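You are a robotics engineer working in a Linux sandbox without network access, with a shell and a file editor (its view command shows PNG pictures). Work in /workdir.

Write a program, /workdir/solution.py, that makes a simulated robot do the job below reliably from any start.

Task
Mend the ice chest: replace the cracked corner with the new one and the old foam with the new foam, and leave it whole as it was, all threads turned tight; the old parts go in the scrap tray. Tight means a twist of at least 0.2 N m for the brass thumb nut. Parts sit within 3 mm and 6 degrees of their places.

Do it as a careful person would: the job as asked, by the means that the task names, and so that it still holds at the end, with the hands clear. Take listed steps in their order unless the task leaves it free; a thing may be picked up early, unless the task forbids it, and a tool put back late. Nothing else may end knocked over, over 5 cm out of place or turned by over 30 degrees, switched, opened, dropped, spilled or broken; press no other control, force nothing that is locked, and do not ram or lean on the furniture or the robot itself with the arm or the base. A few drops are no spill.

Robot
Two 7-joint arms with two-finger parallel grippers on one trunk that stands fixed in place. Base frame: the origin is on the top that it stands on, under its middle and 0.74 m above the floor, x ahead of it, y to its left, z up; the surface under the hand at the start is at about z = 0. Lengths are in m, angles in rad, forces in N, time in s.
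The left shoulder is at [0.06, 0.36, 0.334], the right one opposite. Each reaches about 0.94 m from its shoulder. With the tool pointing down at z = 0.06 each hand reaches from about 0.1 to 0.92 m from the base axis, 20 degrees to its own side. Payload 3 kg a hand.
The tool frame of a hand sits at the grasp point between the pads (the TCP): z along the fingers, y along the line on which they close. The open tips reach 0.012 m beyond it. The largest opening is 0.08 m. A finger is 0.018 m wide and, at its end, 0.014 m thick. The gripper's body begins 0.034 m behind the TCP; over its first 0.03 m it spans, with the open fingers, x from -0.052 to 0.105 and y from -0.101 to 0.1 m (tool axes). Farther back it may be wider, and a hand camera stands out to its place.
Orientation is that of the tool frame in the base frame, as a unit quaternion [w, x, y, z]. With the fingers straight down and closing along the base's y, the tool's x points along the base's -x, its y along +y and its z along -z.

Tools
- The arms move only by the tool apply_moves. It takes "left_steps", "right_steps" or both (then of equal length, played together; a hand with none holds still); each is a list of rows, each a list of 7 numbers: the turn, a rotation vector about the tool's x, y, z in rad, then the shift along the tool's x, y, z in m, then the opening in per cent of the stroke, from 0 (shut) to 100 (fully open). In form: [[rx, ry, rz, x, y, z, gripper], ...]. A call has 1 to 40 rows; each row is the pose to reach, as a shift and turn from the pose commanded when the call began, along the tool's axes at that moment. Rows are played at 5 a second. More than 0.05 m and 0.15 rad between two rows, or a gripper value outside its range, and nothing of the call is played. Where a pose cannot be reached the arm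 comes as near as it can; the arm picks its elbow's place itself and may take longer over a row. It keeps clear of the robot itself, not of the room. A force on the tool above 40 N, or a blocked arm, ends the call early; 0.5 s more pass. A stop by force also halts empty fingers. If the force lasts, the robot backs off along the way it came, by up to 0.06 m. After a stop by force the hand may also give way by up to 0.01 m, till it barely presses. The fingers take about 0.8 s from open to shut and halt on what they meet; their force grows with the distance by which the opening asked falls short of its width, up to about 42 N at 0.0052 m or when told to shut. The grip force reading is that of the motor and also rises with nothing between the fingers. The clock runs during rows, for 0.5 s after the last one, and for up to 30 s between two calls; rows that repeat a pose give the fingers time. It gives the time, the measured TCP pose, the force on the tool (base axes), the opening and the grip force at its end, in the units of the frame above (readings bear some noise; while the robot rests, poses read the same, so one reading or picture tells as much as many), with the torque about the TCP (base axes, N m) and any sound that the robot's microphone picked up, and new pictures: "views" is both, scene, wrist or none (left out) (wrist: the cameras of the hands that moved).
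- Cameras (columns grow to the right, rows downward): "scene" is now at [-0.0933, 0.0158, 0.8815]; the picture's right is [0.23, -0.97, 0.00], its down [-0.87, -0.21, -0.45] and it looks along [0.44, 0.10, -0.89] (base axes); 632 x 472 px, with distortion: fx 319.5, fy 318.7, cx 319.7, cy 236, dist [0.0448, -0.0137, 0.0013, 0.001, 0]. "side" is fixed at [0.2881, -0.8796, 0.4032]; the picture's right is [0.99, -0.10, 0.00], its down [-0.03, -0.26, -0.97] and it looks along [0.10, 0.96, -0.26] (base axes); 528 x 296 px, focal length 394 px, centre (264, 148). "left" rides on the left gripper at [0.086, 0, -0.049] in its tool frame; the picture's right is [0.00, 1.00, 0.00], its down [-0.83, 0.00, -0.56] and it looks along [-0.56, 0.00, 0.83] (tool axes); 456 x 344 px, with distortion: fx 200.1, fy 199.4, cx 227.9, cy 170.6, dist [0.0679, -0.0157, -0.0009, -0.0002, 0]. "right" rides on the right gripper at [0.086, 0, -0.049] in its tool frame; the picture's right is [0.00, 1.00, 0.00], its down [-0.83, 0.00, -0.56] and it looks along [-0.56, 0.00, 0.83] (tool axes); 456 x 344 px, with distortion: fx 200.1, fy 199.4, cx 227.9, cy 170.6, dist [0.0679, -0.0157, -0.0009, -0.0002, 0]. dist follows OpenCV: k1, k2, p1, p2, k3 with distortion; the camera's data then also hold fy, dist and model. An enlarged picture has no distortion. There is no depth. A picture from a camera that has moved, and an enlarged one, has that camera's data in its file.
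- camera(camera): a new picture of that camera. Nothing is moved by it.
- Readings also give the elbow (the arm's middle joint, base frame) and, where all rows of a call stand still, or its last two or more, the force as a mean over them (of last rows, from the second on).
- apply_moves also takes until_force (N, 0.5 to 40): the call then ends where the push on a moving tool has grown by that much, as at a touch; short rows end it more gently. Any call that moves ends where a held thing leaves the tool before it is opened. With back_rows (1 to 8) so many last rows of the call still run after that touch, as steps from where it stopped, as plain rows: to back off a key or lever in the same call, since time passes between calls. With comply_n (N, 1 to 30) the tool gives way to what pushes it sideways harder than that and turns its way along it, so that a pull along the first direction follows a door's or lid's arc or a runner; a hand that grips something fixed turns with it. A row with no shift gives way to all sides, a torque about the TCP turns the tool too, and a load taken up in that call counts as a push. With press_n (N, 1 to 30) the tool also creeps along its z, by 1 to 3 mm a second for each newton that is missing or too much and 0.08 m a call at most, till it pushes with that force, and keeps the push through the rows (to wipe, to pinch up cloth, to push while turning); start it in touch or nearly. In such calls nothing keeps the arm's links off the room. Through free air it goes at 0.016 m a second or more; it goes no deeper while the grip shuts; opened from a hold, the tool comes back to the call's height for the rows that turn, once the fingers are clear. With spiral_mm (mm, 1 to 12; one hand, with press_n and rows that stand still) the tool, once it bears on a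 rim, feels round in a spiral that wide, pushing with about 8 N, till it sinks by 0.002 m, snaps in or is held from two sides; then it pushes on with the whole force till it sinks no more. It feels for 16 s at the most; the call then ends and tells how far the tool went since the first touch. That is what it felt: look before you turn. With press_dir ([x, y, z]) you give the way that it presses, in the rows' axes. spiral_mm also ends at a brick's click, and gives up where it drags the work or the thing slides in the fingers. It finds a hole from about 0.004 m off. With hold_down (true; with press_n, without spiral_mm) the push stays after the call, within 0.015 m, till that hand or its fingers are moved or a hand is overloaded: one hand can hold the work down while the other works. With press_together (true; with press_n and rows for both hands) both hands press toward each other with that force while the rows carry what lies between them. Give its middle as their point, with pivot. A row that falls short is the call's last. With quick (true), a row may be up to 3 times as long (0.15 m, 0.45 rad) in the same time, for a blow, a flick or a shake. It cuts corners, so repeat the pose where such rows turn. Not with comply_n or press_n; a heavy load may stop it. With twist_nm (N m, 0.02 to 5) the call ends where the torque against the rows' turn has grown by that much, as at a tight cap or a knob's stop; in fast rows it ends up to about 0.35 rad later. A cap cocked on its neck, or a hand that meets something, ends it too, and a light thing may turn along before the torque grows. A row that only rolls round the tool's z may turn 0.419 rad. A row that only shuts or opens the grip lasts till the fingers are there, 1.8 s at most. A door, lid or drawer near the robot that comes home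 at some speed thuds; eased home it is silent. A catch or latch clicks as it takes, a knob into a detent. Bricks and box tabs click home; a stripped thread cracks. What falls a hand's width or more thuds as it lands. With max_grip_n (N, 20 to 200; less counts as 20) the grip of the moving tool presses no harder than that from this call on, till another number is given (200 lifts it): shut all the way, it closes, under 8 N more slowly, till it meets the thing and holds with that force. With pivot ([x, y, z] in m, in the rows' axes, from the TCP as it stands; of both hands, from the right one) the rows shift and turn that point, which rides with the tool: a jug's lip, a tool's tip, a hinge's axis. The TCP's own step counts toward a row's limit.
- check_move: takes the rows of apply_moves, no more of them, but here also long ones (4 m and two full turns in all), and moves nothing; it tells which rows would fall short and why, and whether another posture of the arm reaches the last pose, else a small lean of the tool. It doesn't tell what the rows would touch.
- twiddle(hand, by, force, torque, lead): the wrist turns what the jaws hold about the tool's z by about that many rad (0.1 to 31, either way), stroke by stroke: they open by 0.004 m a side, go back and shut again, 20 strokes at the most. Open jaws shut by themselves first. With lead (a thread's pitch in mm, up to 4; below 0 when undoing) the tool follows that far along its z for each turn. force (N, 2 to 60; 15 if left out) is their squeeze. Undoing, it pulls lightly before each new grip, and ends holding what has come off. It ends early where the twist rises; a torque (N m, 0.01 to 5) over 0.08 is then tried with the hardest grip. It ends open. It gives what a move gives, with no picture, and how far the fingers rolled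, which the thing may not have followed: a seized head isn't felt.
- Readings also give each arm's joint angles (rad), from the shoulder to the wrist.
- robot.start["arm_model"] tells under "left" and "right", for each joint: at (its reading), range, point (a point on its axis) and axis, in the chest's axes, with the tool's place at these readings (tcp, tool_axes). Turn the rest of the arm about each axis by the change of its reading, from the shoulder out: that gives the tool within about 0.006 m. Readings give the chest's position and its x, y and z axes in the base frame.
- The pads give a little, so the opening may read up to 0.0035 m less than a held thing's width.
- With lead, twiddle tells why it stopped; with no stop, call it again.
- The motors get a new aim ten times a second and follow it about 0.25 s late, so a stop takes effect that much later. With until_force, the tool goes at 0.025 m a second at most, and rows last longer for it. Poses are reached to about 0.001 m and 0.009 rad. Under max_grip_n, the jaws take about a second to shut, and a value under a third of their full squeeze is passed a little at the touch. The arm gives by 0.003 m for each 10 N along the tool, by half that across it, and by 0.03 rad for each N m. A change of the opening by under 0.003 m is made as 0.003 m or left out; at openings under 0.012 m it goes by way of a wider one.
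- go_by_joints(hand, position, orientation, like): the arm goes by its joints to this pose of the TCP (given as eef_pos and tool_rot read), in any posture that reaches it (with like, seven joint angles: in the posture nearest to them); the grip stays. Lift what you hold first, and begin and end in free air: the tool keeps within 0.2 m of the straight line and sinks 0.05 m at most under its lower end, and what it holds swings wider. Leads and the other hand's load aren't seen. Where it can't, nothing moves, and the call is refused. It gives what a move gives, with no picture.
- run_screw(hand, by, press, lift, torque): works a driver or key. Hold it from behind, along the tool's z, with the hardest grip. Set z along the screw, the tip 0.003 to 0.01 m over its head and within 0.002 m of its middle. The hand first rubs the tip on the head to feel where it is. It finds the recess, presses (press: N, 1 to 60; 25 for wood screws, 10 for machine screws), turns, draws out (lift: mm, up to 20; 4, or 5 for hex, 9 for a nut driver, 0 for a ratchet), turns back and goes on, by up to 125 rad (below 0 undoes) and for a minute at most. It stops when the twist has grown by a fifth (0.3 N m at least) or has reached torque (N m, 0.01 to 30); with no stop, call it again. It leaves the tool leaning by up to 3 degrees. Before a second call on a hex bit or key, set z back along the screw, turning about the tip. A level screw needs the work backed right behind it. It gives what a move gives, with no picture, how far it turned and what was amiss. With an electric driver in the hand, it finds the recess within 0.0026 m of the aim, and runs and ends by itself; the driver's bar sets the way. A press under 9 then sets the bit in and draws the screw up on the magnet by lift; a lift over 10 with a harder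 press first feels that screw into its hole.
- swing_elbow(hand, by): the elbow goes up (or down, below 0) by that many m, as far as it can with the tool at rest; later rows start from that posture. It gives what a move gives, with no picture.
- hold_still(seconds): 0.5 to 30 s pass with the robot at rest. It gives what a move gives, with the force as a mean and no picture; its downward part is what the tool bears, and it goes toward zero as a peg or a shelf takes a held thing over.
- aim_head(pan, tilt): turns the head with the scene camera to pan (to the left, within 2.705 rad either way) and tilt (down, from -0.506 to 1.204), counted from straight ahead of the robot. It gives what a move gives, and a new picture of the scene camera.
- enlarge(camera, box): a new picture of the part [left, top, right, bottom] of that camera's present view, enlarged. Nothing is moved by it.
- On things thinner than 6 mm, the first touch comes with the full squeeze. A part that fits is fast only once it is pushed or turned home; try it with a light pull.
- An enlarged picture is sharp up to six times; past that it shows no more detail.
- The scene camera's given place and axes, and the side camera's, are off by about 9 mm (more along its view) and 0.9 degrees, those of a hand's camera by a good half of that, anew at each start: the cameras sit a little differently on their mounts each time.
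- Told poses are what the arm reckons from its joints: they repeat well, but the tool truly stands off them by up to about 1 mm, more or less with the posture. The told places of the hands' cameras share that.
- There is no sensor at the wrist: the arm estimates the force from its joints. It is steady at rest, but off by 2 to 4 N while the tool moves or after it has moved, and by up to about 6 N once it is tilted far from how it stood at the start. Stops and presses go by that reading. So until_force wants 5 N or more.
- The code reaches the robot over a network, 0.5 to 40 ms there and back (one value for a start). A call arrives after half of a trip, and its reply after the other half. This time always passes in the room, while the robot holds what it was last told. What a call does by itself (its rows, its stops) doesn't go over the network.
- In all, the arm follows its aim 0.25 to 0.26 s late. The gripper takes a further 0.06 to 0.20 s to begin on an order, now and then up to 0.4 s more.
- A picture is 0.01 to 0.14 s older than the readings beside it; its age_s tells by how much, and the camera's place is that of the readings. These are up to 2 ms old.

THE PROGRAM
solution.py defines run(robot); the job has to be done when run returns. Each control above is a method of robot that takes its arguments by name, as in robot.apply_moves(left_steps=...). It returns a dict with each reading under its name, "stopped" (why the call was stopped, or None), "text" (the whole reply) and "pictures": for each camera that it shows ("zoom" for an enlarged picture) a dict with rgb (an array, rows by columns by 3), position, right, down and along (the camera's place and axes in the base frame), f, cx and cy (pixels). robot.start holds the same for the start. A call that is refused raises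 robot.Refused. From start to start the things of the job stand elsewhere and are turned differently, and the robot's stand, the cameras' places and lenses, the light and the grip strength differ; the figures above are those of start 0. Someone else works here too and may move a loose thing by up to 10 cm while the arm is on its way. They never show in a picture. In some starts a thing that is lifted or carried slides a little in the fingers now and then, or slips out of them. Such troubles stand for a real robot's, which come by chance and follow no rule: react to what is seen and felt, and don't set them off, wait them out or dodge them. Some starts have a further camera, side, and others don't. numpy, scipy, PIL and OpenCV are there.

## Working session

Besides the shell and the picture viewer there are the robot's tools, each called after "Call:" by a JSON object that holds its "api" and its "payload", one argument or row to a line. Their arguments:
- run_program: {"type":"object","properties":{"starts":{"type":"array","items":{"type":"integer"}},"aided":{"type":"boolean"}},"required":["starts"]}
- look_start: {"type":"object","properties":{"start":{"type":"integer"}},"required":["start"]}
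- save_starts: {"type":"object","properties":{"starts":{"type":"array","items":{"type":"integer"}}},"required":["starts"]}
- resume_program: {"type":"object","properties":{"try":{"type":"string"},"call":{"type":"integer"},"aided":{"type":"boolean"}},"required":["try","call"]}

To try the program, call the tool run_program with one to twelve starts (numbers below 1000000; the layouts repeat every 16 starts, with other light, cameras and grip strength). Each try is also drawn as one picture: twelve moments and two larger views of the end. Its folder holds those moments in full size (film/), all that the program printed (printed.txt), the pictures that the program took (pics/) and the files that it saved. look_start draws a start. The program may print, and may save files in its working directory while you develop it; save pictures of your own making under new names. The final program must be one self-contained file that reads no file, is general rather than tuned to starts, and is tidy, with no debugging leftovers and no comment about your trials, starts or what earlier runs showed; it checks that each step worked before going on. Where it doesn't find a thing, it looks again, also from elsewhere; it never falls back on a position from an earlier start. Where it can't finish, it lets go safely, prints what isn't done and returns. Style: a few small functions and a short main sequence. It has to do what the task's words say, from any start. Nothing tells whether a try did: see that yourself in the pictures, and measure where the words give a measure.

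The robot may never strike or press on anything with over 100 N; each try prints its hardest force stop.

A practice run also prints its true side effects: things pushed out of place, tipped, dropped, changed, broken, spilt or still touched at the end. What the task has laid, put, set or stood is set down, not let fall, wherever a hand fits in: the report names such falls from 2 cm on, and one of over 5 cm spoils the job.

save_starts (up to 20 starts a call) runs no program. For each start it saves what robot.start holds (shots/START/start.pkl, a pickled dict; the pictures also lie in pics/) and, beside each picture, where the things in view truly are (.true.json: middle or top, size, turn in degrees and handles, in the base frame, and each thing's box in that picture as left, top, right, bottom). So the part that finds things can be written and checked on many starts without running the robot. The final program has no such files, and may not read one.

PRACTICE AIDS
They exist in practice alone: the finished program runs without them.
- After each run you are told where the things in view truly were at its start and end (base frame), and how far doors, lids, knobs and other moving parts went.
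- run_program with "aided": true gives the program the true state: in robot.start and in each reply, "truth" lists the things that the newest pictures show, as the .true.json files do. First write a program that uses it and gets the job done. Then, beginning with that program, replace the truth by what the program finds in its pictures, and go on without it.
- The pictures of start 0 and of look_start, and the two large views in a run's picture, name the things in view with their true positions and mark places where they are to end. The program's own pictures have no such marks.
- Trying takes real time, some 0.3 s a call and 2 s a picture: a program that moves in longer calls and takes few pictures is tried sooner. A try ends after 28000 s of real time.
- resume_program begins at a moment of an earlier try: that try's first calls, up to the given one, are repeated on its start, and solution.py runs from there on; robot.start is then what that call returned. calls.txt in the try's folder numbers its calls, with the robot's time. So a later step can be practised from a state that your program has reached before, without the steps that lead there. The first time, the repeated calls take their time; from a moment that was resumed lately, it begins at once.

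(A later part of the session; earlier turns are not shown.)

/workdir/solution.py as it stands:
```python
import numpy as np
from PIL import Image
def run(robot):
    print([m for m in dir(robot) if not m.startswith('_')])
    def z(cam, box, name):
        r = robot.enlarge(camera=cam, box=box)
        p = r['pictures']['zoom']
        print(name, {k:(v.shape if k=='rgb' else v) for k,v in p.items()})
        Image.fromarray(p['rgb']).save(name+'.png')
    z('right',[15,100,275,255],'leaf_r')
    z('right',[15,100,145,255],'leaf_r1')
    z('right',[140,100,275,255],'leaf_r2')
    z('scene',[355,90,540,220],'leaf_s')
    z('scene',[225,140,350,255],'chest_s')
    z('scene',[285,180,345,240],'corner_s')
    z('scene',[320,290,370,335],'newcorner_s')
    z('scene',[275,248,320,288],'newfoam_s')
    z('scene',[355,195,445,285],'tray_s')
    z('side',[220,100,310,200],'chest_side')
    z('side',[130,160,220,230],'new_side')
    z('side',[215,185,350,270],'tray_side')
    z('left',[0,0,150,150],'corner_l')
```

Call:
{"api": "run_program", "payload": {
  "starts": [0],
  "aided": true
}}

```text
start 0: the program ran to its end; ended at 2 s after 13 calls; force stops 0; side effects: none; picture: runs/002_start0/film.png
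truly, at the start (base frame, m): ice chest middle [0.406, 0.22, 0.089], turned -95.0 degrees; new corner middle [0.127, -0.001, 0.016], turned -6.0 degrees; new foam middle [0.22, 0.151, 0.028], turned -117.0 degrees; clamp bar middle [0.373, 0.148, 0.16], turned -50.0 degrees; brass thumb nut middle [0.344, 0.182, 0.17], turned -95.0 degrees; brass thumb nut middle [0.401, 0.114, 0.17], turned -95.0 degrees; cracked corner middle [0.35, 0.128, 0.152], turned -95.0 degrees; corner scrap top [0.45, -0.116, 0.004], turned -86.0 degrees; chest leaflet middle [0.642, -0.175, 0.133], turned -88.0 degrees; scrap tray middle [0.45, -0.116, 0.015], turned -86.0 degrees
truly, at the end (base frame, m): ice chest middle [0.406, 0.22, 0.089], turned -95.0 degrees; new corner middle [0.127, -0.001, 0.016], turned -6.0 degrees; new foam middle [0.22, 0.151, 0.028], turned -117.0 degrees; clamp bar middle [0.373, 0.148, 0.16], turned -50.0 degrees; brass thumb nut middle [0.344, 0.182, 0.17], turned -95.0 degrees; brass thumb nut middle [0.401, 0.114, 0.17], turned -95.0 degrees; cracked corner middle [0.35, 0.128, 0.152], turned -95.0 degrees; corner scrap top [0.45, -0.116, 0.004], turned -86.0 degrees; chest leaflet middle [0.642, -0.175, 0.133], turned -88.0 degrees; scrap tray middle [0.45, -0.116, 0.015], turned -86.0 degrees
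9, 'cx': -122.1, 'cy': 517.3, 'age_s': 0.042, 'rgb': (472, 632, 3)}
chest_s {'position': array([-0.0933,  0.0158,  0.8815]), 'right': array([ 0.2303, -0.9731,  0.    ]), 'down': array([-0.869 , -0.2056, -0.4501]), 'along': array([ 0.438 ,  0.1037, -0.893 ]), 'f': 1312.0, 'cx': 447.5, 'cy': 394.0, 'age_s': 0.036, 'rgb': (472, 632, 3)}
corner_s {'position': array([-0.0933,  0.0158,  0.8815]), 'right': array([ 0.2303, -0.9731,  0.    ]), 'down': array([-0.869 , -0.2056, -0.4501]), 'along': array([ 0.438 ,  0.1037, -0.893 ]), 'f': 2510.0, 'cx': 352.6, 'cy': 440.6, 'age_s': 0.04, 'rgb': (472, 632, 3)}
newcorner_s {'position': array([-0.0933,  0.0158,  0.8815]), 'right': array([ 0.2303, -0.9731,  0.    ]), 'down': array([-0.869 , -0.2056, -0.4501]), 'along': array([ 0.438 ,  0.1037, -0.893 ]), 'f': 3370.3, 'cx': 50.1, 'cy': -569.3, 'age_s': 0.053, 'rgb': (472, 632, 3)}
newfoam_s {'position': array([-0.0933,  0.0158,  0.8815]), 'right': array([ 0.2303, -0.9731,  0.    ]), 'down': array([-0.869 , -0.2056, -0.4501]), 'along': array([ 0.438 ,  0.1037, -0.893 ]), 'f': 3769.9, 'cx': 577.8, 'cy': -142.0, 'age_s': 0.044, 'rgb': (472, 632, 3)}
tray_s {'position': array([-0.0933,  0.0158,  0.8815]), 'right': array([ 0.2303, -0.9731,  0.    ]), 'down': array([-0.869 , -0.2056, -0.4501]), 'along': array([ 0.438 ,  0.1037, -0.893 ]), 'f': 1676.2, 'cx': -102.7, 'cy': 215.4, 'age_s': 0.044, 'rgb': (472, 632, 3)}
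chest_side {'position': array([ 0.2881, -0.8796,  0.4032]), 'right': array([ 0.9949, -0.1008,  0.    ]), 'down': array([-0.0263, -0.2597, -0.9653]), 'along': array([ 0.0973,  0.9604, -0.261 ]), 'f': 1165.1, 'cx': 261.0, 'cy': 142.1, 'age_s': 0.07, 'rgb': (296, 528, 3)}
new_side {'position': array([ 0.2881, -0.8796,  0.4032]), 'right': array([ 0.9949, -0.1008,  0.    ]), 'down': array([-0.0263, -0.2597, -0.9653]), 'along': array([ 0.0973,  0.9604, -0.261 ]), 'f': 1664.4, 'cx': 640.3, 'cy': -50.7, 'age_s': 0.046, 'rgb': (296, 528, 3)}
tray_side {'position': array([ 0.2881, -0.8796,  0.4032]), 'right': array([ 0.9949, -0.1008,  0.    ]), 'down': array([-0.0263, -0.2597, -0.9653]), 'along': array([ 0.0973,  0.9604, -0.261 ]), 'f': 1370.7, 'cx': 199.6, 'cy': -128.8, 'age_s': 0.1, 'rgb': (296, 528, 3)}
corner_l {'position': array([0.3316, 0.3311, 0.4511]), 'right': array([-6.0e-04,  1.0e+00,  2.3e-03]), 'down': array([ 8.271e-01, -8.000e-04,  5.620e-01]), 'along': array([ 0.562 ,  0.0022, -0.8271]), 'f': 481.4, 'cx': 533.2, 'cy': 393.3, 'age_s': 0.025, 'rgb': (347, 456, 3)}
```

```bash
cd /workdir; ls -R runs/002_start0 | head -80; head -c 600 runs/002_start0/printed.txt; cat runs/002_start0/calls.txt; cat > /workdir/mont.py <<'E'
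import sys
from PIL import Image
def mont(out, files, cols=2, scale=1.0):
    ims=[Image.open(f).convert('RGB') for f in files]
    if scale!=1: ims=[i.resize((int(i.width*scale),int(i.height*scale)),Image.LANCZOS) for i in ims]
    w=max(i.width for i in ims); h=max(i.height for i in ims)
    rows=(len(ims)+cols-1)//cols
    W=Image.new('RGB',(w*cols,h*rows))
    for j,i in enumerate(ims): W.paste(i,((j%cols)*w,(j//cols)*h))
    W.save(out)
if __name__=='__main__':
    mont(sys.argv[1],sys.argv[4:],int(sys.argv[2]),float(sys.argv[3]))
E
```

```text
runs/002_start0:
calls.txt
chest_s.png
chest_side.png
corner_l.png
corner_s.png
film
film.png
leaf_r.png
leaf_r1.png
leaf_r2.png
leaf_s.png
new_side.png
newcorner_s.png
newfoam_s.png
pics
printed.txt
solution.py
tray_s.png
tray_side.png

runs/002_start0/film:
00_0s.png
01_0s.png
02_0s.png
03_0s.png
04_0s.png
05_0s.png
06_2s.png
07_2s.png
08_2s.png
09_2s.png
10_2s.png
11_2s.png

runs/002_start0/pics:
000_left.json
000_left.png
000_right.json
000_right.png
000_scene.json
000_scene.png
000_side.json
000_side.png
001_zoom.json
001_zoom.png
002_zoom.json
002_zoom.png
003_zoom.json
003_zoom.png
004_zoom.json
004_zoom.png
005_zoom.json
005_zoom.png
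006_zoom.json
006_zoom.png
007_zoom.json
007_zoom.png
008_zoom.json
008_zoom.png
009_zoom.json
009_zoom.png
010_zoom.json
010_zoom.png
011_zoom.json
011_zoom.png
012_zoom.json
012_zoom.png
013_zoom.json
013_zoom.png
['Refused', 'start']
leaf_r {'position': array([ 0.3974, -0.0405,  0.4793]), 'right': array([9.0e-04, 1.0e+00, 1.7e-03]), 'down': array([ 0.8278, -0.0018,  0.561 ]), 'along': array([ 0.561 ,  0.0009, -0.8278]), 'f': 366.6, 'cx': 370.0, 'cy': 160.9, 'age_s': 0.026, 'rgb': (347, 456, 3)}
leaf_r1 {'position': array([ 0.3974, -0.0405,  0.4793]), 'right': array([9.0e-04, 1.0e+00, 1.8e-03]), 'down': array([ 0.8279, -0.0018,  0.5609]), 'along': array([ 0.5609,  0.0009, -0.8279]), 'f': 455.1, 'cx': 504.0, 'cy': 157.9, 'age_s': 0.036, 'rgb': (347, 456, 3)}
leaf_r2 {'position': array([ 0.3974, -0.0405, 1 0.0 s enlarge
2 0.1 s enlarge
3 0.3 s enlarge
4 0.4 s enlarge
5 0.5 s enlarge
6 0.7 s enlarge
7 0.9 s enlarge
8 1.1 s enlarge
9 1.3 s enlarge
10 1.5 s enlarge
11 1.6 s enlarge
12 1.7 s enlarge
13 1.8 s enlarge
```

```bash
cd /workdir/runs/002_start0; python3 ../../mont.py /tmp/a.png 2 1 leaf_s.png chest_s.png corner_s.png newcorner_s.png;  python3 ../../mont.py /tmp/b.png 2 1 newfoam_s.png tray_s.png chest_side.png new_side.png tray_side.png corner_l.png
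```

```text
(no output)
```

View /tmp/a.png

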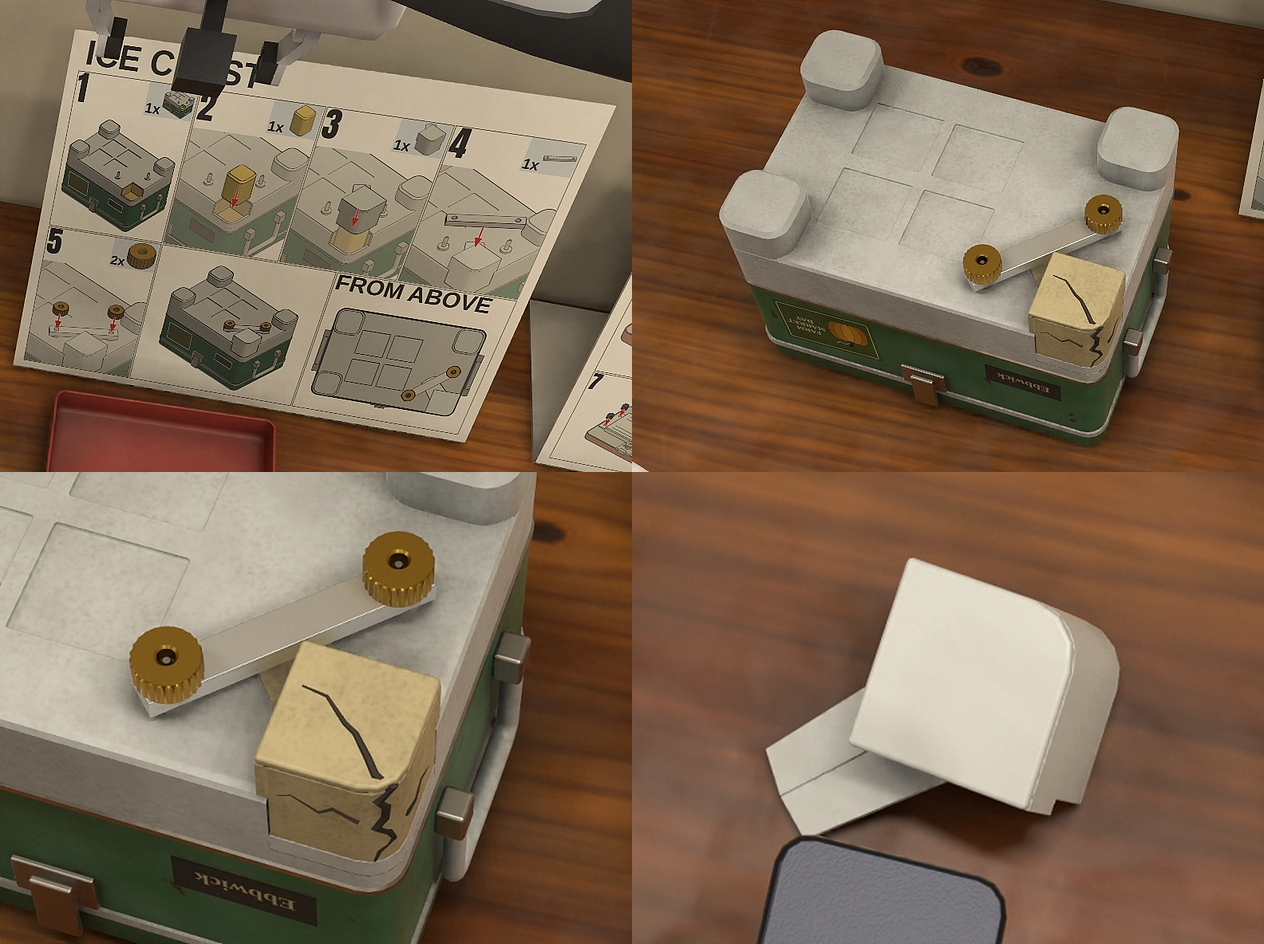

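View /tmp/b.png

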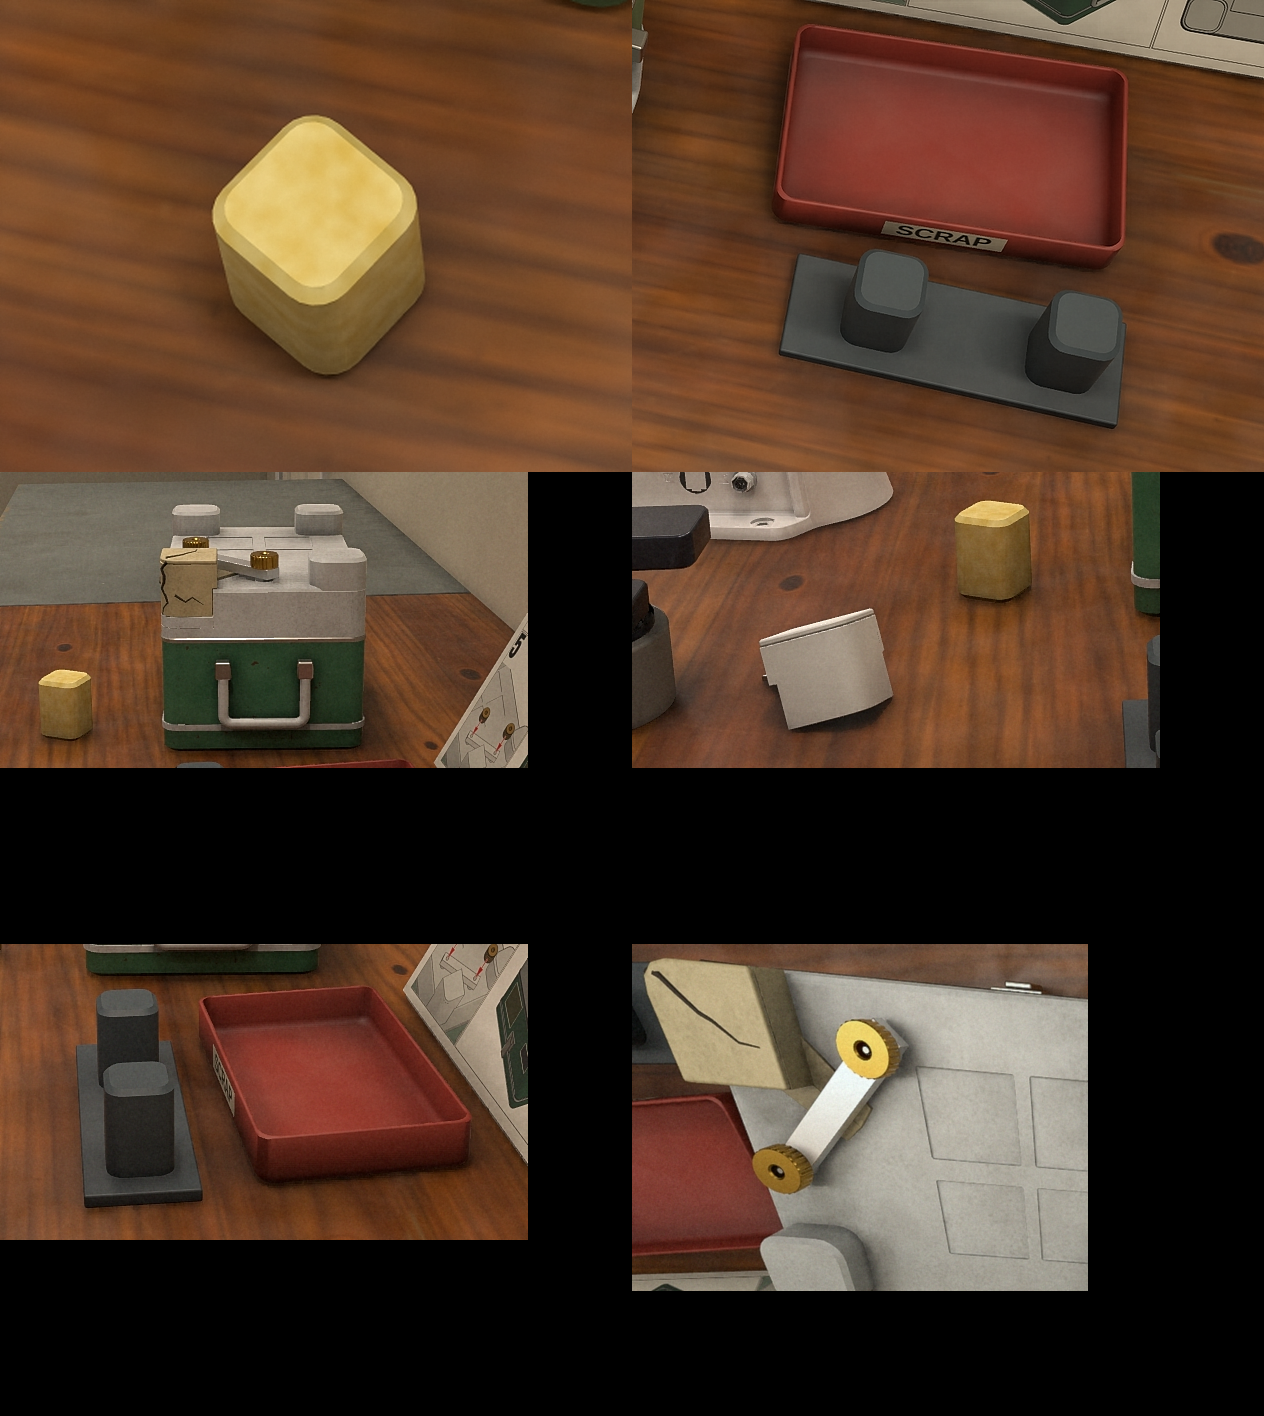

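```bash
cd /workdir; mkdir -p dev; cat > /tmp/geo.py <<'E'
import json,glob,numpy as np
acc={}
for i in range(16):
    seen={}
    for f in glob.glob(f'shots/{i}/pics/*.true.json'):
        for t in json.load(open(f))['things']:
            seen[(t['name'],str(t.get('centre',t.get('top'))))]=t
    ts=list(seen.values())
    ch=[t for t in ts if t['name']=='ice chest'][0]
    a=np.radians(ch['yaw']);R=np.array([[np.cos(a),-np.sin(a)],[np.sin(a),np.cos(a)]])
    for t in ts:
        if t['name'] in('brass thumb nut','clamp bar','cracked corner'):
            l=R.T@(np.array(t['centre'][:2])-ch['centre'][:2])
            n=t['name']+(str(int(l[0]>0.07)) if 'nut' in t['name'] else '')
            acc.setdefault(n,[]).append(l)
for n,l in acc.items(): print(n,np.mean(l,0).round(4),np.std(l,0).round(4))
E
python3 /tmp/geo.py
cat > dev/lib.py <<'E'
import numpy as np, cv2, pickle, time
from scipy.spatial.transform import Rotation as Rot
from PIL import Image
np.set_printoptions(precision=4, suppress=True, linewidth=200)
DOWN = np.diag([-1., 1., -1.])
def rz(a): return Rot.from_euler('z', a).as_matrix()
def down(yaw, pitch=0.0): return rz(yaw) @ DOWN @ Rot.from_euler('y', pitch).as_matrix()
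class Arm:
    def __init__(s, robot, side):
        s.robot, s.side = robot, side
        s.r = robot.start
        s.grip = 100*min(1, s.r[side+'_grip_width']/0.08)
        s.n = 0
    @property
    def p(s): return np.array(s.r[s.side+'_eef_pos'])
    @property
    def R(s):
        w,x,y,z = s.r[s.side+'_tool_rot']; return Rot.from_quat([x,y,z,w]).as_matrix()
    @property
    def f(s): return np.array(s.r[s.side+'_wrist_force'])
    @property
    def w(s): return s.r[s.side+'_grip_width']
    @property
    def q(s): return np.array(s.r[s.side+'_joint angles'])
    def show(s, tag=''):
        R=s.R
        print(f"[{tag}] t={s.r['t']} p={s.p} yaw={np.degrees(np.arctan2(-R[0,1],R[1,1])):.2f} z={R[:,2]} f={s.f} tq={s.r[s.side+'_torque']} w={s.w} gf={s.r[s.side+'_grip_force']} q={s.q} stopped={s.r['stopped']}")
    def rows(s, rows, **kw):
        s.r = s.robot.apply_moves(**{s.side+'_steps': [[float(v) for v in r] for r in rows]}, **kw)
        return s.r
    def go(s, p=None, R=None, grip=None, step=0.04, turn=0.14, hold=0, **kw):
        p = s.p if p is None else np.array(p, float)
        R = s.R if R is None else R
        if grip is not None: s.grip = grip
        while True:
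            d = s.R.T @ (p - s.p); rv = Rot.from_matrix(s.R.T @ R).as_rotvec()
            n = max(1, int(np.ceil(max(np.linalg.norm(d)/step, np.linalg.norm(rv)/turn))))
            m = min(n, 40-hold)
            rows = [[*(rv*k/n), *(d*k/n), s.grip] for k in range(1, m+1)]
            s.rows(rows + [rows[-1]]*hold, **kw)
            if m == n or s.r['stopped']: return s.r
    def jaws(s, width, **kw):
        s.grip = 100*width/0.08
        return s.rows([[0,0,0,0,0,0,s.grip]], **kw)
    def snap(s, name, point=None, half=0.05, cam=None):
        cam = cam or s.side
        if point is None:
            r = s.robot.camera(camera=cam); pic = r['pictures'][cam]
        else:
            if cam == s.side:
                c = dict(s.robot_start_pic(cam)); R=s.R
                c['position']=s.p+R@[0.086,0,-0.049]; c['right']=R@[0,1,0]; c['down']=R@[-0.8279,0,-0.561]; c['along']=R@[-0.561,0,0.8279]
            else: c = s.robot_start_pic(cam)
            d = np.array(point)-c['position']; z=d@c['along']
            x,y=d@c['right']/z, d@c['down']/z
            k=c.get('dist',[0,0]); r2=x*x+y*y; g=1+k[0]*r2+k[1]*r2*r2
            u=c['cx']+c['f']*x*g; v=c['cy']+c['f']*y*g; h=c['f']*half/z
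            H,W=c['size']
            box=[int(max(0,u-h*1.3)),int(max(0,v-h)),int(min(W,u+h*1.3)),int(min(H,v+h))]
            r = s.robot.enlarge(camera=cam, box=box); pic = r['pictures']['zoom']
        Image.fromarray(pic['rgb']).save(name+'.png')
        pickle.dump(dict(pic=pic,p=s.p,R=s.R,w=s.w,truth=r.get('truth')), open(name+'.pkl','wb'))
        return r
    def robot_start_pic(s, cam):
        if cam in('left','right'): return dict(f=200.1,cx=227.9,cy=170.6,dist=[0.0679,-0.0157],size=(344,456))
        if not hasattr(s,'cams'): s.cams={}
        if cam not in s.cams:
            c=s.robot.camera(camera=cam)['pictures'][cam]; c['size']=c['rgb'].shape[:2]; s.cams[cam]=c
        return s.cams[cam]
def things(r):
    t=r.get('truth') or []
    if isinstance(t,dict):
        t=t.get('things', sum([v if isinstance(v,list) else v.get('things',[]) for v in t.values() if isinstance(v,(list,dict))],[]))
    return t
def ptruth(r):
    for t in things(r): print('    T', {k:v for k,v in t.items() if k!='box'})
E
cat > dev/mk.sh <<'E'
#!/bin/bash
cat /workdir/dev/lib.py - > /workdir/solution.py
E
chmod +x dev/mk.sh
dev/mk.sh <<'E'
def run(robot):
    print(type(robot.start['truth'])); ptruth(robot.start)
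    a=Arm(robot,'left')
    mid=np.array([0.3725,0.148,0.176])
    a.go(mid+[0,0,0.12],down(0)); a.show('above')
    a.snap('v0'); a.snap('v0z',mid,0.07)
    a.go(mid+[0.06,0,0.06],down(0)); a.show('above')
    a.snap('v1z',mid,0.07)
    n=np.array([0.344,0.182,0.176])
    a.go(n+[0,0,0.03],down(0),grip=45); a.show('above nut')
    a.snap('v2z',n,0.05)
    a.go(n+[0,0,0.002],down(0),step=0.01,until_force=8); a.show('at nut')
    a.snap('v3z',n,0.04)
    a.snap('v3s',n,0.05,'side')
    a.r=robot.twiddle(hand='left',by=-31,lead=-1.0); print(a.r['text']); a.show('twiddle')
    r=a.snap('v4z',n,0.04); ptruth(r)
    a.snap('v4s',n,0.05,'side')
E
```

```text
clamp bar [ 0.0749 -0.0265] [0.0004 0.0005]
brass thumb nut0 [ 0.0437 -0.0577] [0.0006 0.0004]
brass thumb nut1 [0.106  0.0046] [0.0003 0.0006]
cracked corner [ 0.0965 -0.048 ] [0.0005 0.0005]
```

Call:
{"api": "run_program", "payload": {
  "starts": [0],
  "aided": true
}}

```text
start 0: the program ran to its end; ended at 80 s after 14 calls; force stops 0; side effects: none; picture: runs/003_start0/film.png
truly, at the start (base frame, m): ice chest middle [0.406, 0.22, 0.089], turned -95.0 degrees; new corner middle [0.127, -0.001, 0.016], turned -6.0 degrees; new foam middle [0.22, 0.151, 0.028], turned -117.0 degrees; clamp bar middle [0.373, 0.148, 0.16], turned -50.0 degrees; brass thumb nut middle [0.344, 0.182, 0.17], turned -95.0 degrees; brass thumb nut middle [0.401, 0.114, 0.17], turned -95.0 degrees; cracked corner middle [0.35, 0.128, 0.152], turned -95.0 degrees; corner scrap top [0.45, -0.116, 0.004], turned -86.0 degrees; chest leaflet middle [0.642, -0.175, 0.133], turned -88.0 degrees; scrap tray middle [0.45, -0.116, 0.015], turned -86.0 degrees
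truly, at the end (base frame, m): ice chest middle [0.406, 0.221, 0.089], turned -95.0 degrees; new corner middle [0.127, -0.001, 0.016], turned -6.0 degrees; new foam middle [0.22, 0.151, 0.028], turned -117.0 degrees; clamp bar middle [0.373, 0.148, 0.16], turned -50.0 degrees; brass thumb nut middle [0.345, 0.182, 0.172], turned 5.0 degrees; brass thumb nut middle [0.402, 0.115, 0.17], turned -95.0 degrees; cracked corner middle [0.35, 0.129, 0.152], turned -95.0 degrees; old foam middle [0.336, 0.117, 0.144], turned -95.0 degrees; corner scrap top [0.45, -0.116, 0.004], turned -86.0 degrees; scrap tray middle [0.45, -0.116, 0.015], turned -86.0 degrees; chest leaflet middle [0.642, -0.175, 0.133], turned -88.0 degrees
stopped=None
t: 79.5
left_eef_pos: [0.345, 0.1823, 0.1796]
left_tool_rot: [0.001, 0.822, -0.57, 0.001]
left_wrist_force: [0.4, 0.2, 1.2]
left_mean force: [0.34, 0.17, 0.99]
left_torque: [0.09, 0.0, -0.04]
left_grip_width: 0.0377
left_grip_force: 0.0
left_joint angles: [-0.154, -0.494, 0.834, 2.883, 0.586, 0.689, 2.073]
left_elbow: [-0.03, 0.284, 0.6392]
right_eef_pos: [0.4836, -0.0412, 0.4302]
right_tool_rot: [-0.001, 0.001, 1.0, 0.0]
right_wrist_force: [0.3, -0.4, -0.9]
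right_mean force: [0.41, -0.4, -0.86]
right_torque: [-0.03, -0.01, -0.09]
right_grip_width: 0.08
right_grip_force: 0.1
right_joint angles: [0.548, -0.101, 0.093, 1.932, 0.01, 1.311, 0.639]
right_elbow: [0.0979, -0.328, 0.6568]
chest position: [0.0001, -0.0001, 0.334]
chest axes: [[1.0, 0.0, 0.0], [0.0, 1.0, 0.0], [0.0, 0.0, 1.0]]
head pan, tilt: [0.232, 1.103]
fingers rolled: -14.504
strokes: 7
[twiddle] t=79.5 p=[0.345  0.1823 0.1796] yaw=110.52 z=[ 0.0005 -0.0028 -1.    ] f=[0.4 0.2 1.2] tq=[0.09, 0.0, -0.04] w=0.0377 gf=0.0 q=[-0.154 -0.494  0.834  2.883  0.586  0.689  2.073] stopped=None
    T {'name': 'ice chest', 'centre': [0.406, 0.221, 0.089], 'size': [0.294, 0.187, 0.177], 'yaw': -95.0, 'tilt': 0, 'foot_top_z': [0.0, 0.177]}
    T {'name': 'new corner', 'centre': [0.127, -0.001, 0.016], 'size': [0.077, 0.077, 0.051], 'yaw': -6.0, 'tilt': 22, 'foot_top_z': [-0.028, 0.06]}
    T {'name': 'new foam', 'centre': [0.22, 0.151, 0.028], 'size': [0.04, 0.04, 0.056], 'yaw': -117.0, 'tilt': 0, 'foot_top_z': [0.0, 0.056]}
    T {'name': 'clamp bar', 'centre': [0.373, 0.148, 0.16], 'size': [0.11, 0.016, 0.009], 'yaw': -50.0, 'tilt': 0, 'foot_top_z': [0.155, 0.164]}
    T {'name': 'brass thumb nut', 'centre': [0.345, 0.182, 0.172], 'size': [0.025, 0.025, 0.012], 'yaw': 5.0, 'tilt': 0, 'foot_top_z': [0.166, 0.178]}
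    T {'name': 'brass thumb nut', 'centre': [0.402, 0.115, 0.17], 'size': [0.025, 0.025, 0.012], 'yaw': -95.0, 'tilt': 0, 'foot_top_z': [0.164, 0.176]}
    T {'name': 'cracked corner', 'centre': [0.35, 0.129, 0.152], 'size': [0.077, 0.077, 0.051], 'yaw': -95.0, 'tilt': 0, 'foot_top_z': [0.126, 0.177]}
    T {'name': 'corner scrap', 'top': [0.45, -0.116, 0.004], 'size': [0.194, 0.119], 'yaw': -86.0}
    T {'name': 'scrap tray', 'centre': [0.45, -0.116, 0.015], 'size': [0.2, 0.125, 0.03], 'yaw': -86.0, 'tilt': 0, 'foot_top_z': [0.0, 0.03]}
    T {'name': 'chest leaflet', 'centre': [0.642, -0.175, 0.133], 'size': [0.42, 0.193, 0.265], 'yaw': -88.0, 'tilt': 0, 'foot_top_z': [0.0, 0.265]}
```

```bash
cd /workdir/runs/003_start0; grep -v '^    T' printed.txt | head -14; cat calls.txt; python3 ../../mont.py /tmp/a.png 3 1 v0.png v0z.png v1z.png v2z.png v3z.png v4z.png v3s.png v4s.png
```

```text
<class 'list'>
[above] t=1.9 p=[0.3717 0.1485 0.2958] yaw=-0.00 z=[ 0.     0.002 -1.   ] f=[-0.2 -0.8  0.9] tq=[0.15, -0.03, 0.0] w=0.08 gf=0.0 q=[ 0.288 -0.508  0.302  2.655  0.173  0.983  0.457] stopped=None
[above] t=3.3 p=[0.4329 0.148  0.2358] yaw=-0.00 z=[-0.004  0.    -1.   ] f=[-0.8  0.2  1. ] tq=[-0.04, -0.33, 0.25] w=0.08 gf=0.0 q=[ 0.215 -0.222  0.305  2.578  0.094  0.778  0.445] stopped=None
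[above nut] t=4.5 p=[0.3444 0.1816 0.2055] yaw=-0.00 z=[ 0.006 -0.006 -1.   ] f=[0.2 0.1 1.3] tq=[-0.01, 0.09, 0.13] w=0.0365 gf=0.0 q=[ 0.3   -0.466  0.302  2.894  0.209  0.698  0.41 ] stopped=None
[at nut] t=6.3 p=[0.3436 0.1821 0.1783] yaw=-0.11 z=[ 0.     0.006 -1.   ] f=[-0.7  0.2  1.2] tq=[-0.12, -0.15, 0.06] w=0.0365 gf=0.0 q=[ 0.288 -0.377  0.323  2.909  0.197  0.604  0.424] stopped=None
t: 79.5
left_eef_pos: [0.345, 0.1823, 0.1796]
left_tool_rot: [0.001, 0.822, -0.57, 0.001]
left_wrist_force: [0.4, 0.2, 1.2]
left_mean force: [0.34, 0.17, 0.99]
left_torque: [0.09, 0.0, -0.04]
left_grip_width: 0.0377
left_grip_force: 0.0
left_joint angles: [-0.154, -0.494, 0.834, 2.883, 0.586, 0.689, 2.073]
1 1.9 s apply_moves
2 1.9 s camera
3 2.0 s enlarge
4 3.3 s apply_moves
5 3.3 s enlarge
6 4.5 s apply_moves
7 4.6 s enlarge
8 6.3 s apply_moves
9 6.3 s enlarge
10 6.5 s camera
11 6.5 s enlarge
12 79.5 s twiddle
13 79.6 s enlarge
14 79.7 s enlarge
```

View /tmp/a.png

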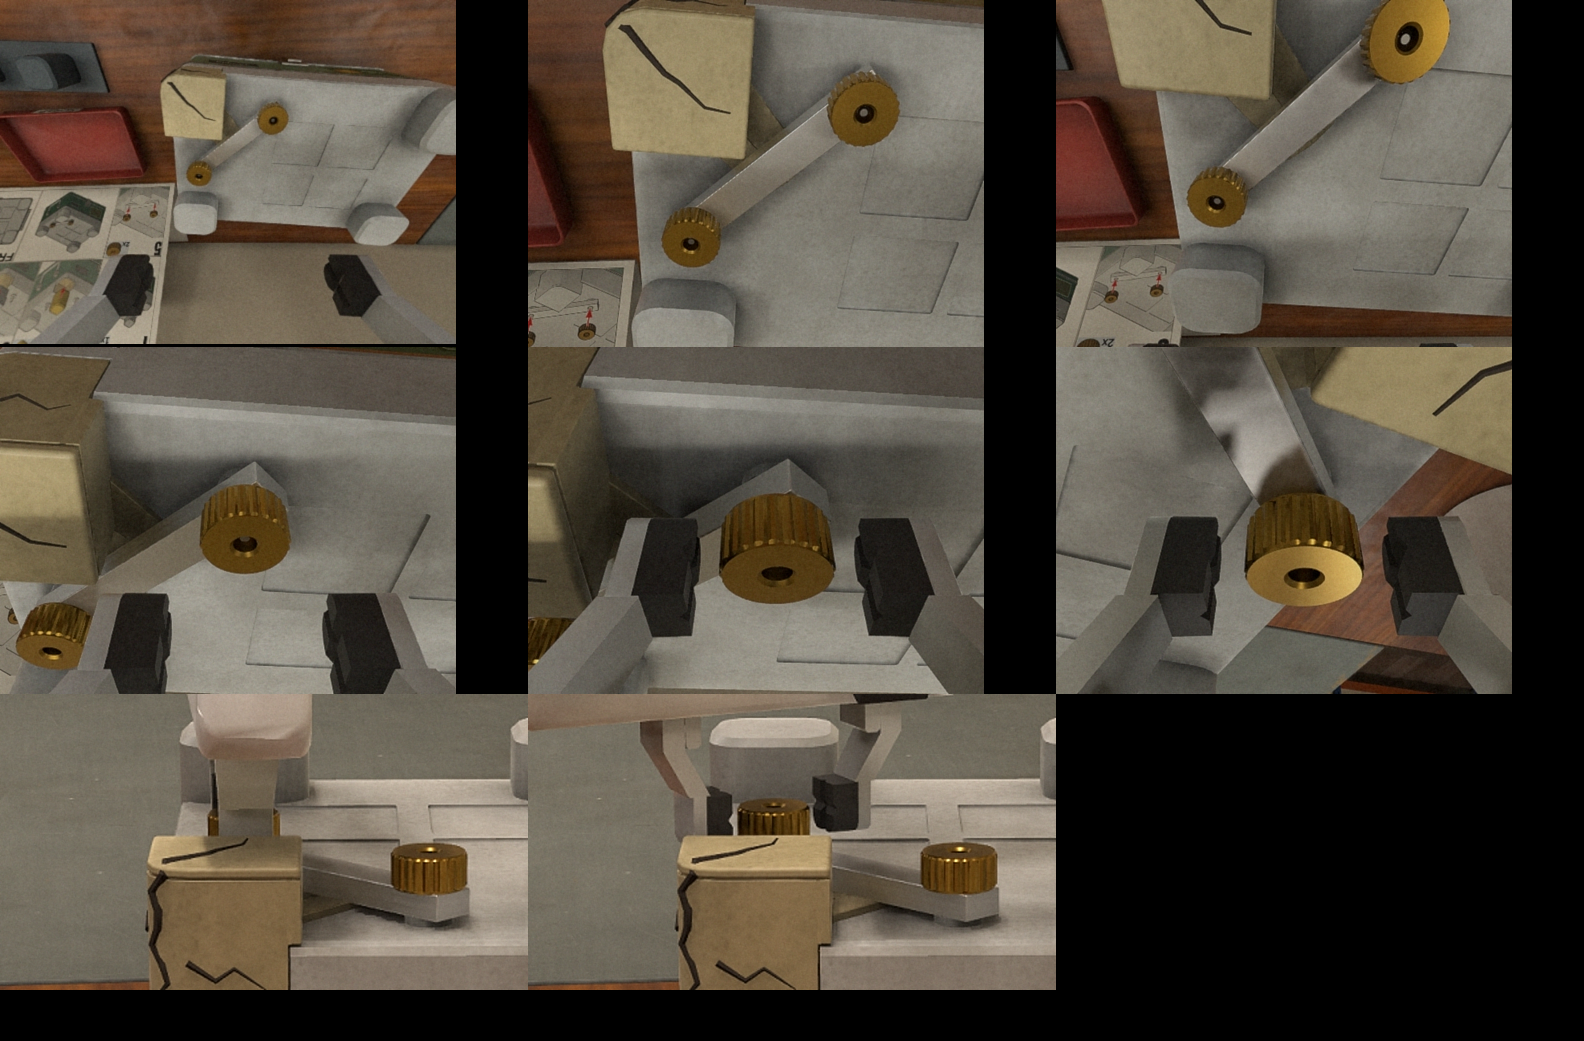

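```bash
cd /workdir; dev/mk.sh <<'E'
def brief(r):
    L=r['text'].split('\n'); i=[k for k,l in enumerate(L) if l.startswith('head pan')][0]
    print('   ', L[0] if not L[0].startswith('t:') else '', L[i+1:], {k:v for k,v in r.items() if not k.startswith(('left_','right_','chest','head','text','pictures','truth'))})
def run(robot):
    a=Arm(robot,'left')
    n=np.array([0.345,0.182,0.176])
    for k in range(5):
        a.r=robot.twiddle(hand='left',by=-31,lead=-1.0); brief(a.r); a.show('twiddle')
        r=a.snap(f'u{k}',n,0.04); print([t for t in things(r) if 'nut' in t['name']])
        if a.w<0.03: break
    a.grip=0
    a.snap('us',n,0.05,'side')
    a.go(a.p+[0,0,0.03],step=0.01); a.show('up')
    r=a.snap('up',a.p,0.05); ptruth(r)
    a.snap('ups',n,0.05,'side')
    a.snap('upc',n,0.05,'scene')
E
```

```text
(no output)
```

Call:
{"api": "resume_program", "payload": {
  "try": "003_start0",
  "call": 12,
  "aided": true
}}

```text
start 0: the program ran to its end; ended at 202 s after 11 calls; force stops 0; side effects: corner nut0 is still touched; picture: runs/004_start0/film.png
truly, at the start (base frame, m): ice chest middle [0.406, 0.22, 0.089], turned -95.0 degrees; new corner middle [0.127, -0.001, 0.016], turned -6.0 degrees; new foam middle [0.22, 0.151, 0.028], turned -117.0 degrees; clamp bar middle [0.373, 0.148, 0.16], turned -50.0 degrees; brass thumb nut middle [0.344, 0.182, 0.17], turned -95.0 degrees; brass thumb nut middle [0.401, 0.114, 0.17], turned -95.0 degrees; cracked corner middle [0.35, 0.128, 0.152], turned -95.0 degrees; corner scrap top [0.45, -0.116, 0.004], turned -86.0 degrees; chest leaflet middle [0.642, -0.175, 0.133], turned -88.0 degrees; scrap tray middle [0.45, -0.116, 0.015], turned -86.0 degrees
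truly, at the end (base frame, m): ice chest middle [0.406, 0.221, 0.089], turned -95.0 degrees; new corner middle [0.127, -0.001, 0.016], turned -6.0 degrees; new foam middle [0.22, 0.151, 0.028], turned -117.0 degrees; clamp bar middle [0.373, 0.148, 0.16], turned -50.0 degrees; brass thumb nut middle [0.345, 0.182, 0.211], turned 5.0 degrees; brass thumb nut middle [0.402, 0.115, 0.17], turned -95.0 degrees; cracked corner middle [0.35, 0.129, 0.152], turned -95.0 degrees; corner scrap top [0.45, -0.116, 0.004], turned -86.0 degrees; scrap tray middle [0.45, -0.116, 0.015], turned -86.0 degrees; chest leaflet middle [0.642, -0.175, 0.133], turned -88.0 degrees
ntre': [0.401, 0.115, 0.17], 'size': [0.025, 0.025, 0.012], 'yaw': -95.0, 'tilt': 0, 'foot_top_z': [0.164, 0.176]}]
     ['fingers rolled: -9.425', 'strokes: 4', 'stopped: it has come off its thread and is still held'] {'stopped': 'it has come off its thread and is still held', 't': 199.8, 'fingers rolled': -9.425, 'strokes': 4}
[twiddle] t=199.8 p=[0.3451 0.1821 0.1873] yaw=110.68 z=[ 0.0045  0.0066 -1.    ] f=[-0.7  0.8 -0.4] tq=[-0.1, -0.21, 0.07] w=0.0238 gf=21.0 q=[-0.23  -0.569  0.92   2.869  0.663  0.757  2.023] stopped=it has come off its thread and is still held
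[{'name': 'brass thumb nut', 'centre': [0.345, 0.182, 0.181], 'size': [0.025, 0.025, 0.012], 'yaw': 5.0, 'tilt': 1, 'foot_top_z': [0.175, 0.187]}, {'name': 'brass thumb nut', 'centre': [0.402, 0.115, 0.17], 'size': [0.025, 0.025, 0.012], 'yaw': -95.0, 'tilt': 0, 'foot_top_z': [0.164, 0.176]}]
[up] t=201.2 p=[0.3447 0.1818 0.2177] yaw=110.68 z=[ 0.0034  0.0049 -1.    ] f=[-0.7 -0.5 -0.9] tq=[0.01, -0.05, -0.02] w=0.0235 gf=40.8 q=[-0.274 -0.719  0.93   2.834  0.716  0.925  1.969] stopped=None
    T {'name': 'ice chest', 'centre': [0.406, 0.221, 0.089], 'size': [0.294, 0.187, 0.177], 'yaw': -95.0, 'tilt': 0, 'foot_top_z': [0.0, 0.177]}
    T {'name': 'new corner', 'centre': [0.127, -0.001, 0.016], 'size': [0.077, 0.077, 0.051], 'yaw': -6.0, 'tilt': 22, 'foot_top_z': [-0.028, 0.06]}
    T {'name': 'new foam', 'centre': [0.22, 0.151, 0.028], 'size': [0.04, 0.04, 0.056], 'yaw': -117.0, 'tilt': 0, 'foot_top_z': [0.0, 0.056]}
    T {'name': 'clamp bar', 'centre': [0.373, 0.148, 0.16], 'size': [0.11, 0.016, 0.009], 'yaw': -50.0, 'tilt': 0, 'foot_top_z': [0.155, 0.164]}
    T {'name': 'brass thumb nut', 'centre': [0.345, 0.182, 0.211], 'size': [0.025, 0.025, 0.012], 'yaw': 5.0, 'tilt': 1, 'foot_top_z': [0.205, 0.218]}
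    T {'name': 'brass thumb nut', 'centre': [0.402, 0.115, 0.17], 'size': [0.025, 0.025, 0.012], 'yaw': -95.0, 'tilt': 0, 'foot_top_z': [0.164, 0.176]}
    T {'name': 'cracked corner', 'centre': [0.35, 0.129, 0.152], 'size': [0.077, 0.077, 0.051], 'yaw': -95.0, 'tilt': 0, 'foot_top_z': [0.126, 0.177]}
    T {'name': 'corner scrap', 'top': [0.45, -0.116, 0.004], 'size': [0.194, 0.119], 'yaw': -86.0}
    T {'name': 'scrap tray', 'centre': [0.45, -0.116, 0.015], 'size': [0.2, 0.125, 0.03], 'yaw': -86.0, 'tilt': 0, 'foot_top_z': [0.0, 0.03]}
    T {'name': 'chest leaflet', 'centre': [0.642, -0.175, 0.133], 'size': [0.42, 0.193, 0.265], 'yaw': -88.0, 'tilt': 0, 'foot_top_z': [0.0, 0.265]}
```

```bash
cd /workdir; d=$(ls -d runs/* | tail -1); cat $d/calls.txt; grep -v '^    T' $d/printed.txt
```

```text
1 1.9 s apply_moves
2 1.9 s camera
3 2.0 s enlarge
4 3.3 s apply_moves
5 3.3 s enlarge
6 4.5 s apply_moves
7 4.6 s enlarge
8 6.3 s apply_moves
9 6.3 s enlarge
10 6.5 s camera
11 6.5 s enlarge
12 79.5 s twiddle
13 154.3 s twiddle
14 154.3 s enlarge
15 199.8 s twiddle
16 199.8 s enlarge
17 200.0 s camera
18 200.0 s enlarge
19 201.2 s apply_moves
20 201.3 s enlarge
21 201.4 s enlarge
22 201.5 s camera
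23 201.6 s enlarge
     ['fingers rolled: -15.708', 'strokes: 6'] {'stopped': None, 't': 154.3, 'fingers rolled': -15.708, 'strokes': 6}
[twiddle] t=154.3 p=[0.3446 0.182  0.1814] yaw=110.62 z=[ 0.0073  0.0071 -0.9999] f=[0.1 0.  1.6] tq=[-0.01, 0.02, -0.01] w=0.0377 gf=0.0 q=[-0.173 -0.513  0.864  2.882  0.6    0.702  2.07 ] stopped=None
[{'name': 'brass thumb nut', 'centre': [0.345, 0.182, 0.175], 'size': [0.025, 0.025, 0.012], 'yaw': -175.0, 'tilt': 0, 'foot_top_z': [0.169, 0.181]}, {'name': 'brass thumb nut', 'centre': [0.401, 0.115, 0.17], 'size': [0.025, 0.025, 0.012], 'yaw': -95.0, 'tilt': 0, 'foot_top_z': [0.164, 0.176]}]
     ['fingers rolled: -9.425', 'strokes: 4', 'stopped: it has come off its thread and is still held'] {'stopped': 'it has come off its thread and is still held', 't': 199.8, 'fingers rolled': -9.425, 'strokes': 4}
[twiddle] t=199.8 p=[0.3451 0.1821 0.1873] yaw=110.68 z=[ 0.0045  0.0066 -1.    ] f=[-0.7  0.8 -0.4] tq=[-0.1, -0.21, 0.07] w=0.0238 gf=21.0 q=[-0.23  -0.569  0.92   2.869  0.663  0.757  2.023] stopped=it has come off its thread and is still held
[{'name': 'brass thumb nut', 'centre': [0.345, 0.182, 0.181], 'size': [0.025, 0.025, 0.012], 'yaw': 5.0, 'tilt': 1, 'foot_top_z': [0.175, 0.187]}, {'name': 'brass thumb nut', 'centre': [0.402, 0.115, 0.17], 'size': [0.025, 0.025, 0.012], 'yaw': -95.0, 'tilt': 0, 'foot_top_z': [0.164, 0.176]}]
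[up] t=201.2 p=[0.3447 0.1818 0.2177] yaw=110.68 z=[ 0.0034  0.0049 -1.    ] f=[-0.7 -0.5 -0.9] tq=[0.01, -0.05, -0.02] w=0.0235 gf=40.8 q=[-0.274 -0.719  0.93   2.834  0.716  0.925  1.969] stopped=None
```

```bash
cd /workdir/runs/004_start0; ls -la --time-style=full-iso . pics | head -50; python3 ../../mont.py /tmp/a.png 3 1 u0.png u1.png up.png us.png ups.png upc.png
```

```text
.:
total 5808
drwxr-xr-x 4 agent agent    4096 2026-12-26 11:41:55.967287942 +0000 .
drwxr-xr-x 5 agent agent    4096 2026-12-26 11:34:43.503269701 +0000 ..
-rw-r--r-- 1 agent agent     421 1970-01-01 00:00:00.000000000 +0000 calls.txt
drwxr-xr-x 2 agent agent    4096 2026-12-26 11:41:55.959287942 +0000 film
-rw-r--r-- 1 agent agent 1185903 1970-01-01 00:00:00.000000000 +0000 film.png
drwxr-xr-x 2 agent agent    4096 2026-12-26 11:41:22.150024682 +0000 pics
-rw-r--r-- 1 agent agent    3003 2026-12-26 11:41:18.902426300 +0000 printed.txt
-rw-r--r-- 1 agent agent    4558 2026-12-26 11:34:43.510156683 +0000 solution.py
-rw-r--r-- 1 agent agent  476676 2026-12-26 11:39:44.761896265 +0000 u0.pkl
-rw-r--r-- 1 agent agent  231816 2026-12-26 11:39:44.755282408 +0000 u0.png
-rw-r--r-- 1 agent agent  476676 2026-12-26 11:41:13.535840421 +0000 u1.pkl
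-rw-r--r-- 1 agent agent  231254 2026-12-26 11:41:13.531286152 +0000 u1.png
-rw-r--r-- 1 agent agent  476676 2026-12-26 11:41:18.902426300 +0000 up.pkl
-rw-r--r-- 1 agent agent  236920 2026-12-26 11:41:18.895286378 +0000 up.png
-rw-r--r-- 1 agent agent  896892 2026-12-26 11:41:22.319064923 +0000 upc.pkl
-rw-r--r-- 1 agent agent  307406 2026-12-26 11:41:22.315286523 +0000 upc.png
-rw-r--r-- 1 agent agent  470966 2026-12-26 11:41:19.805235335 +0000 ups.pkl
-rw-r--r-- 1 agent agent  213632 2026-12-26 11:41:19.799286416 +0000 ups.png
-rw-r--r-- 1 agent agent  470966 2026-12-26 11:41:14.990819692 +0000 us.pkl
-rw-r--r-- 1 agent agent  216475 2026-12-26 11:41:14.987286213 +0000 us.png

pics:
total 2252
drwxr-xr-x 2 agent agent   4096 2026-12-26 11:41:22.150024682 +0000 .
drwxr-xr-x 4 agent agent   4096 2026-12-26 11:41:55.967287942 +0000 ..
-rw-r--r-- 1 agent agent    196 1970-01-01 00:00:00.000000000 +0000 018_zoom.json
-rw-r--r-- 1 agent agent 250901 1970-01-01 00:00:00.000000000 +0000 018_zoom.png
-rw-r--r-- 1 agent agent    201 1970-01-01 00:00:00.000000000 +0000 021_zoom.json
-rw-r--r-- 1 agent agent 250466 1970-01-01 00:00:00.000000000 +0000 021_zoom.png
-rw-r--r-- 1 agent agent    198 1970-01-01 00:00:00.000000000 +0000 022_side.json
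-rw-r--r-- 1 agent agent 269141 1970-01-01 00:00:00.000000000 +0000 022_side.png
-rw-r--r-- 1 agent agent    199 1970-01-01 00:00:00.000000000 +0000 023_zoom.json
-rw-r--r-- 1 agent agent 233940 1970-01-01 00:00:00.000000000 +0000 023_zoom.png
-rw-r--r-- 1 agent agent    201 1970-01-01 00:00:00.000000000 +0000 025_zoom.json
-rw-r--r-- 1 agent agent 254979 1970-01-01 00:00:00.000000000 +0000 025_zoom.png
-rw-r--r-- 1 agent agent    199 1970-01-01 00:00:00.000000000 +0000 026_zoom.json
-rw-r--r-- 1 agent agent 231519 1970-01-01 00:00:00.000000000 +0000 026_zoom.png
-rw-r--r-- 1 agent agent    273 1970-01-01 00:00:00.000000000 +0000 027_scene.json
-rw-r--r-- 1 agent agent 424251 1970-01-01 00:00:00.000000000 +0000 027_scene.png
-rw-r--r-- 1 agent agent    197 1970-01-01 00:00:00.000000000 +0000 028_zoom.json
-rw-r--r-- 1 agent agent 328580 1970-01-01 00:00:00.000000000 +0000 028_zoom.png
```

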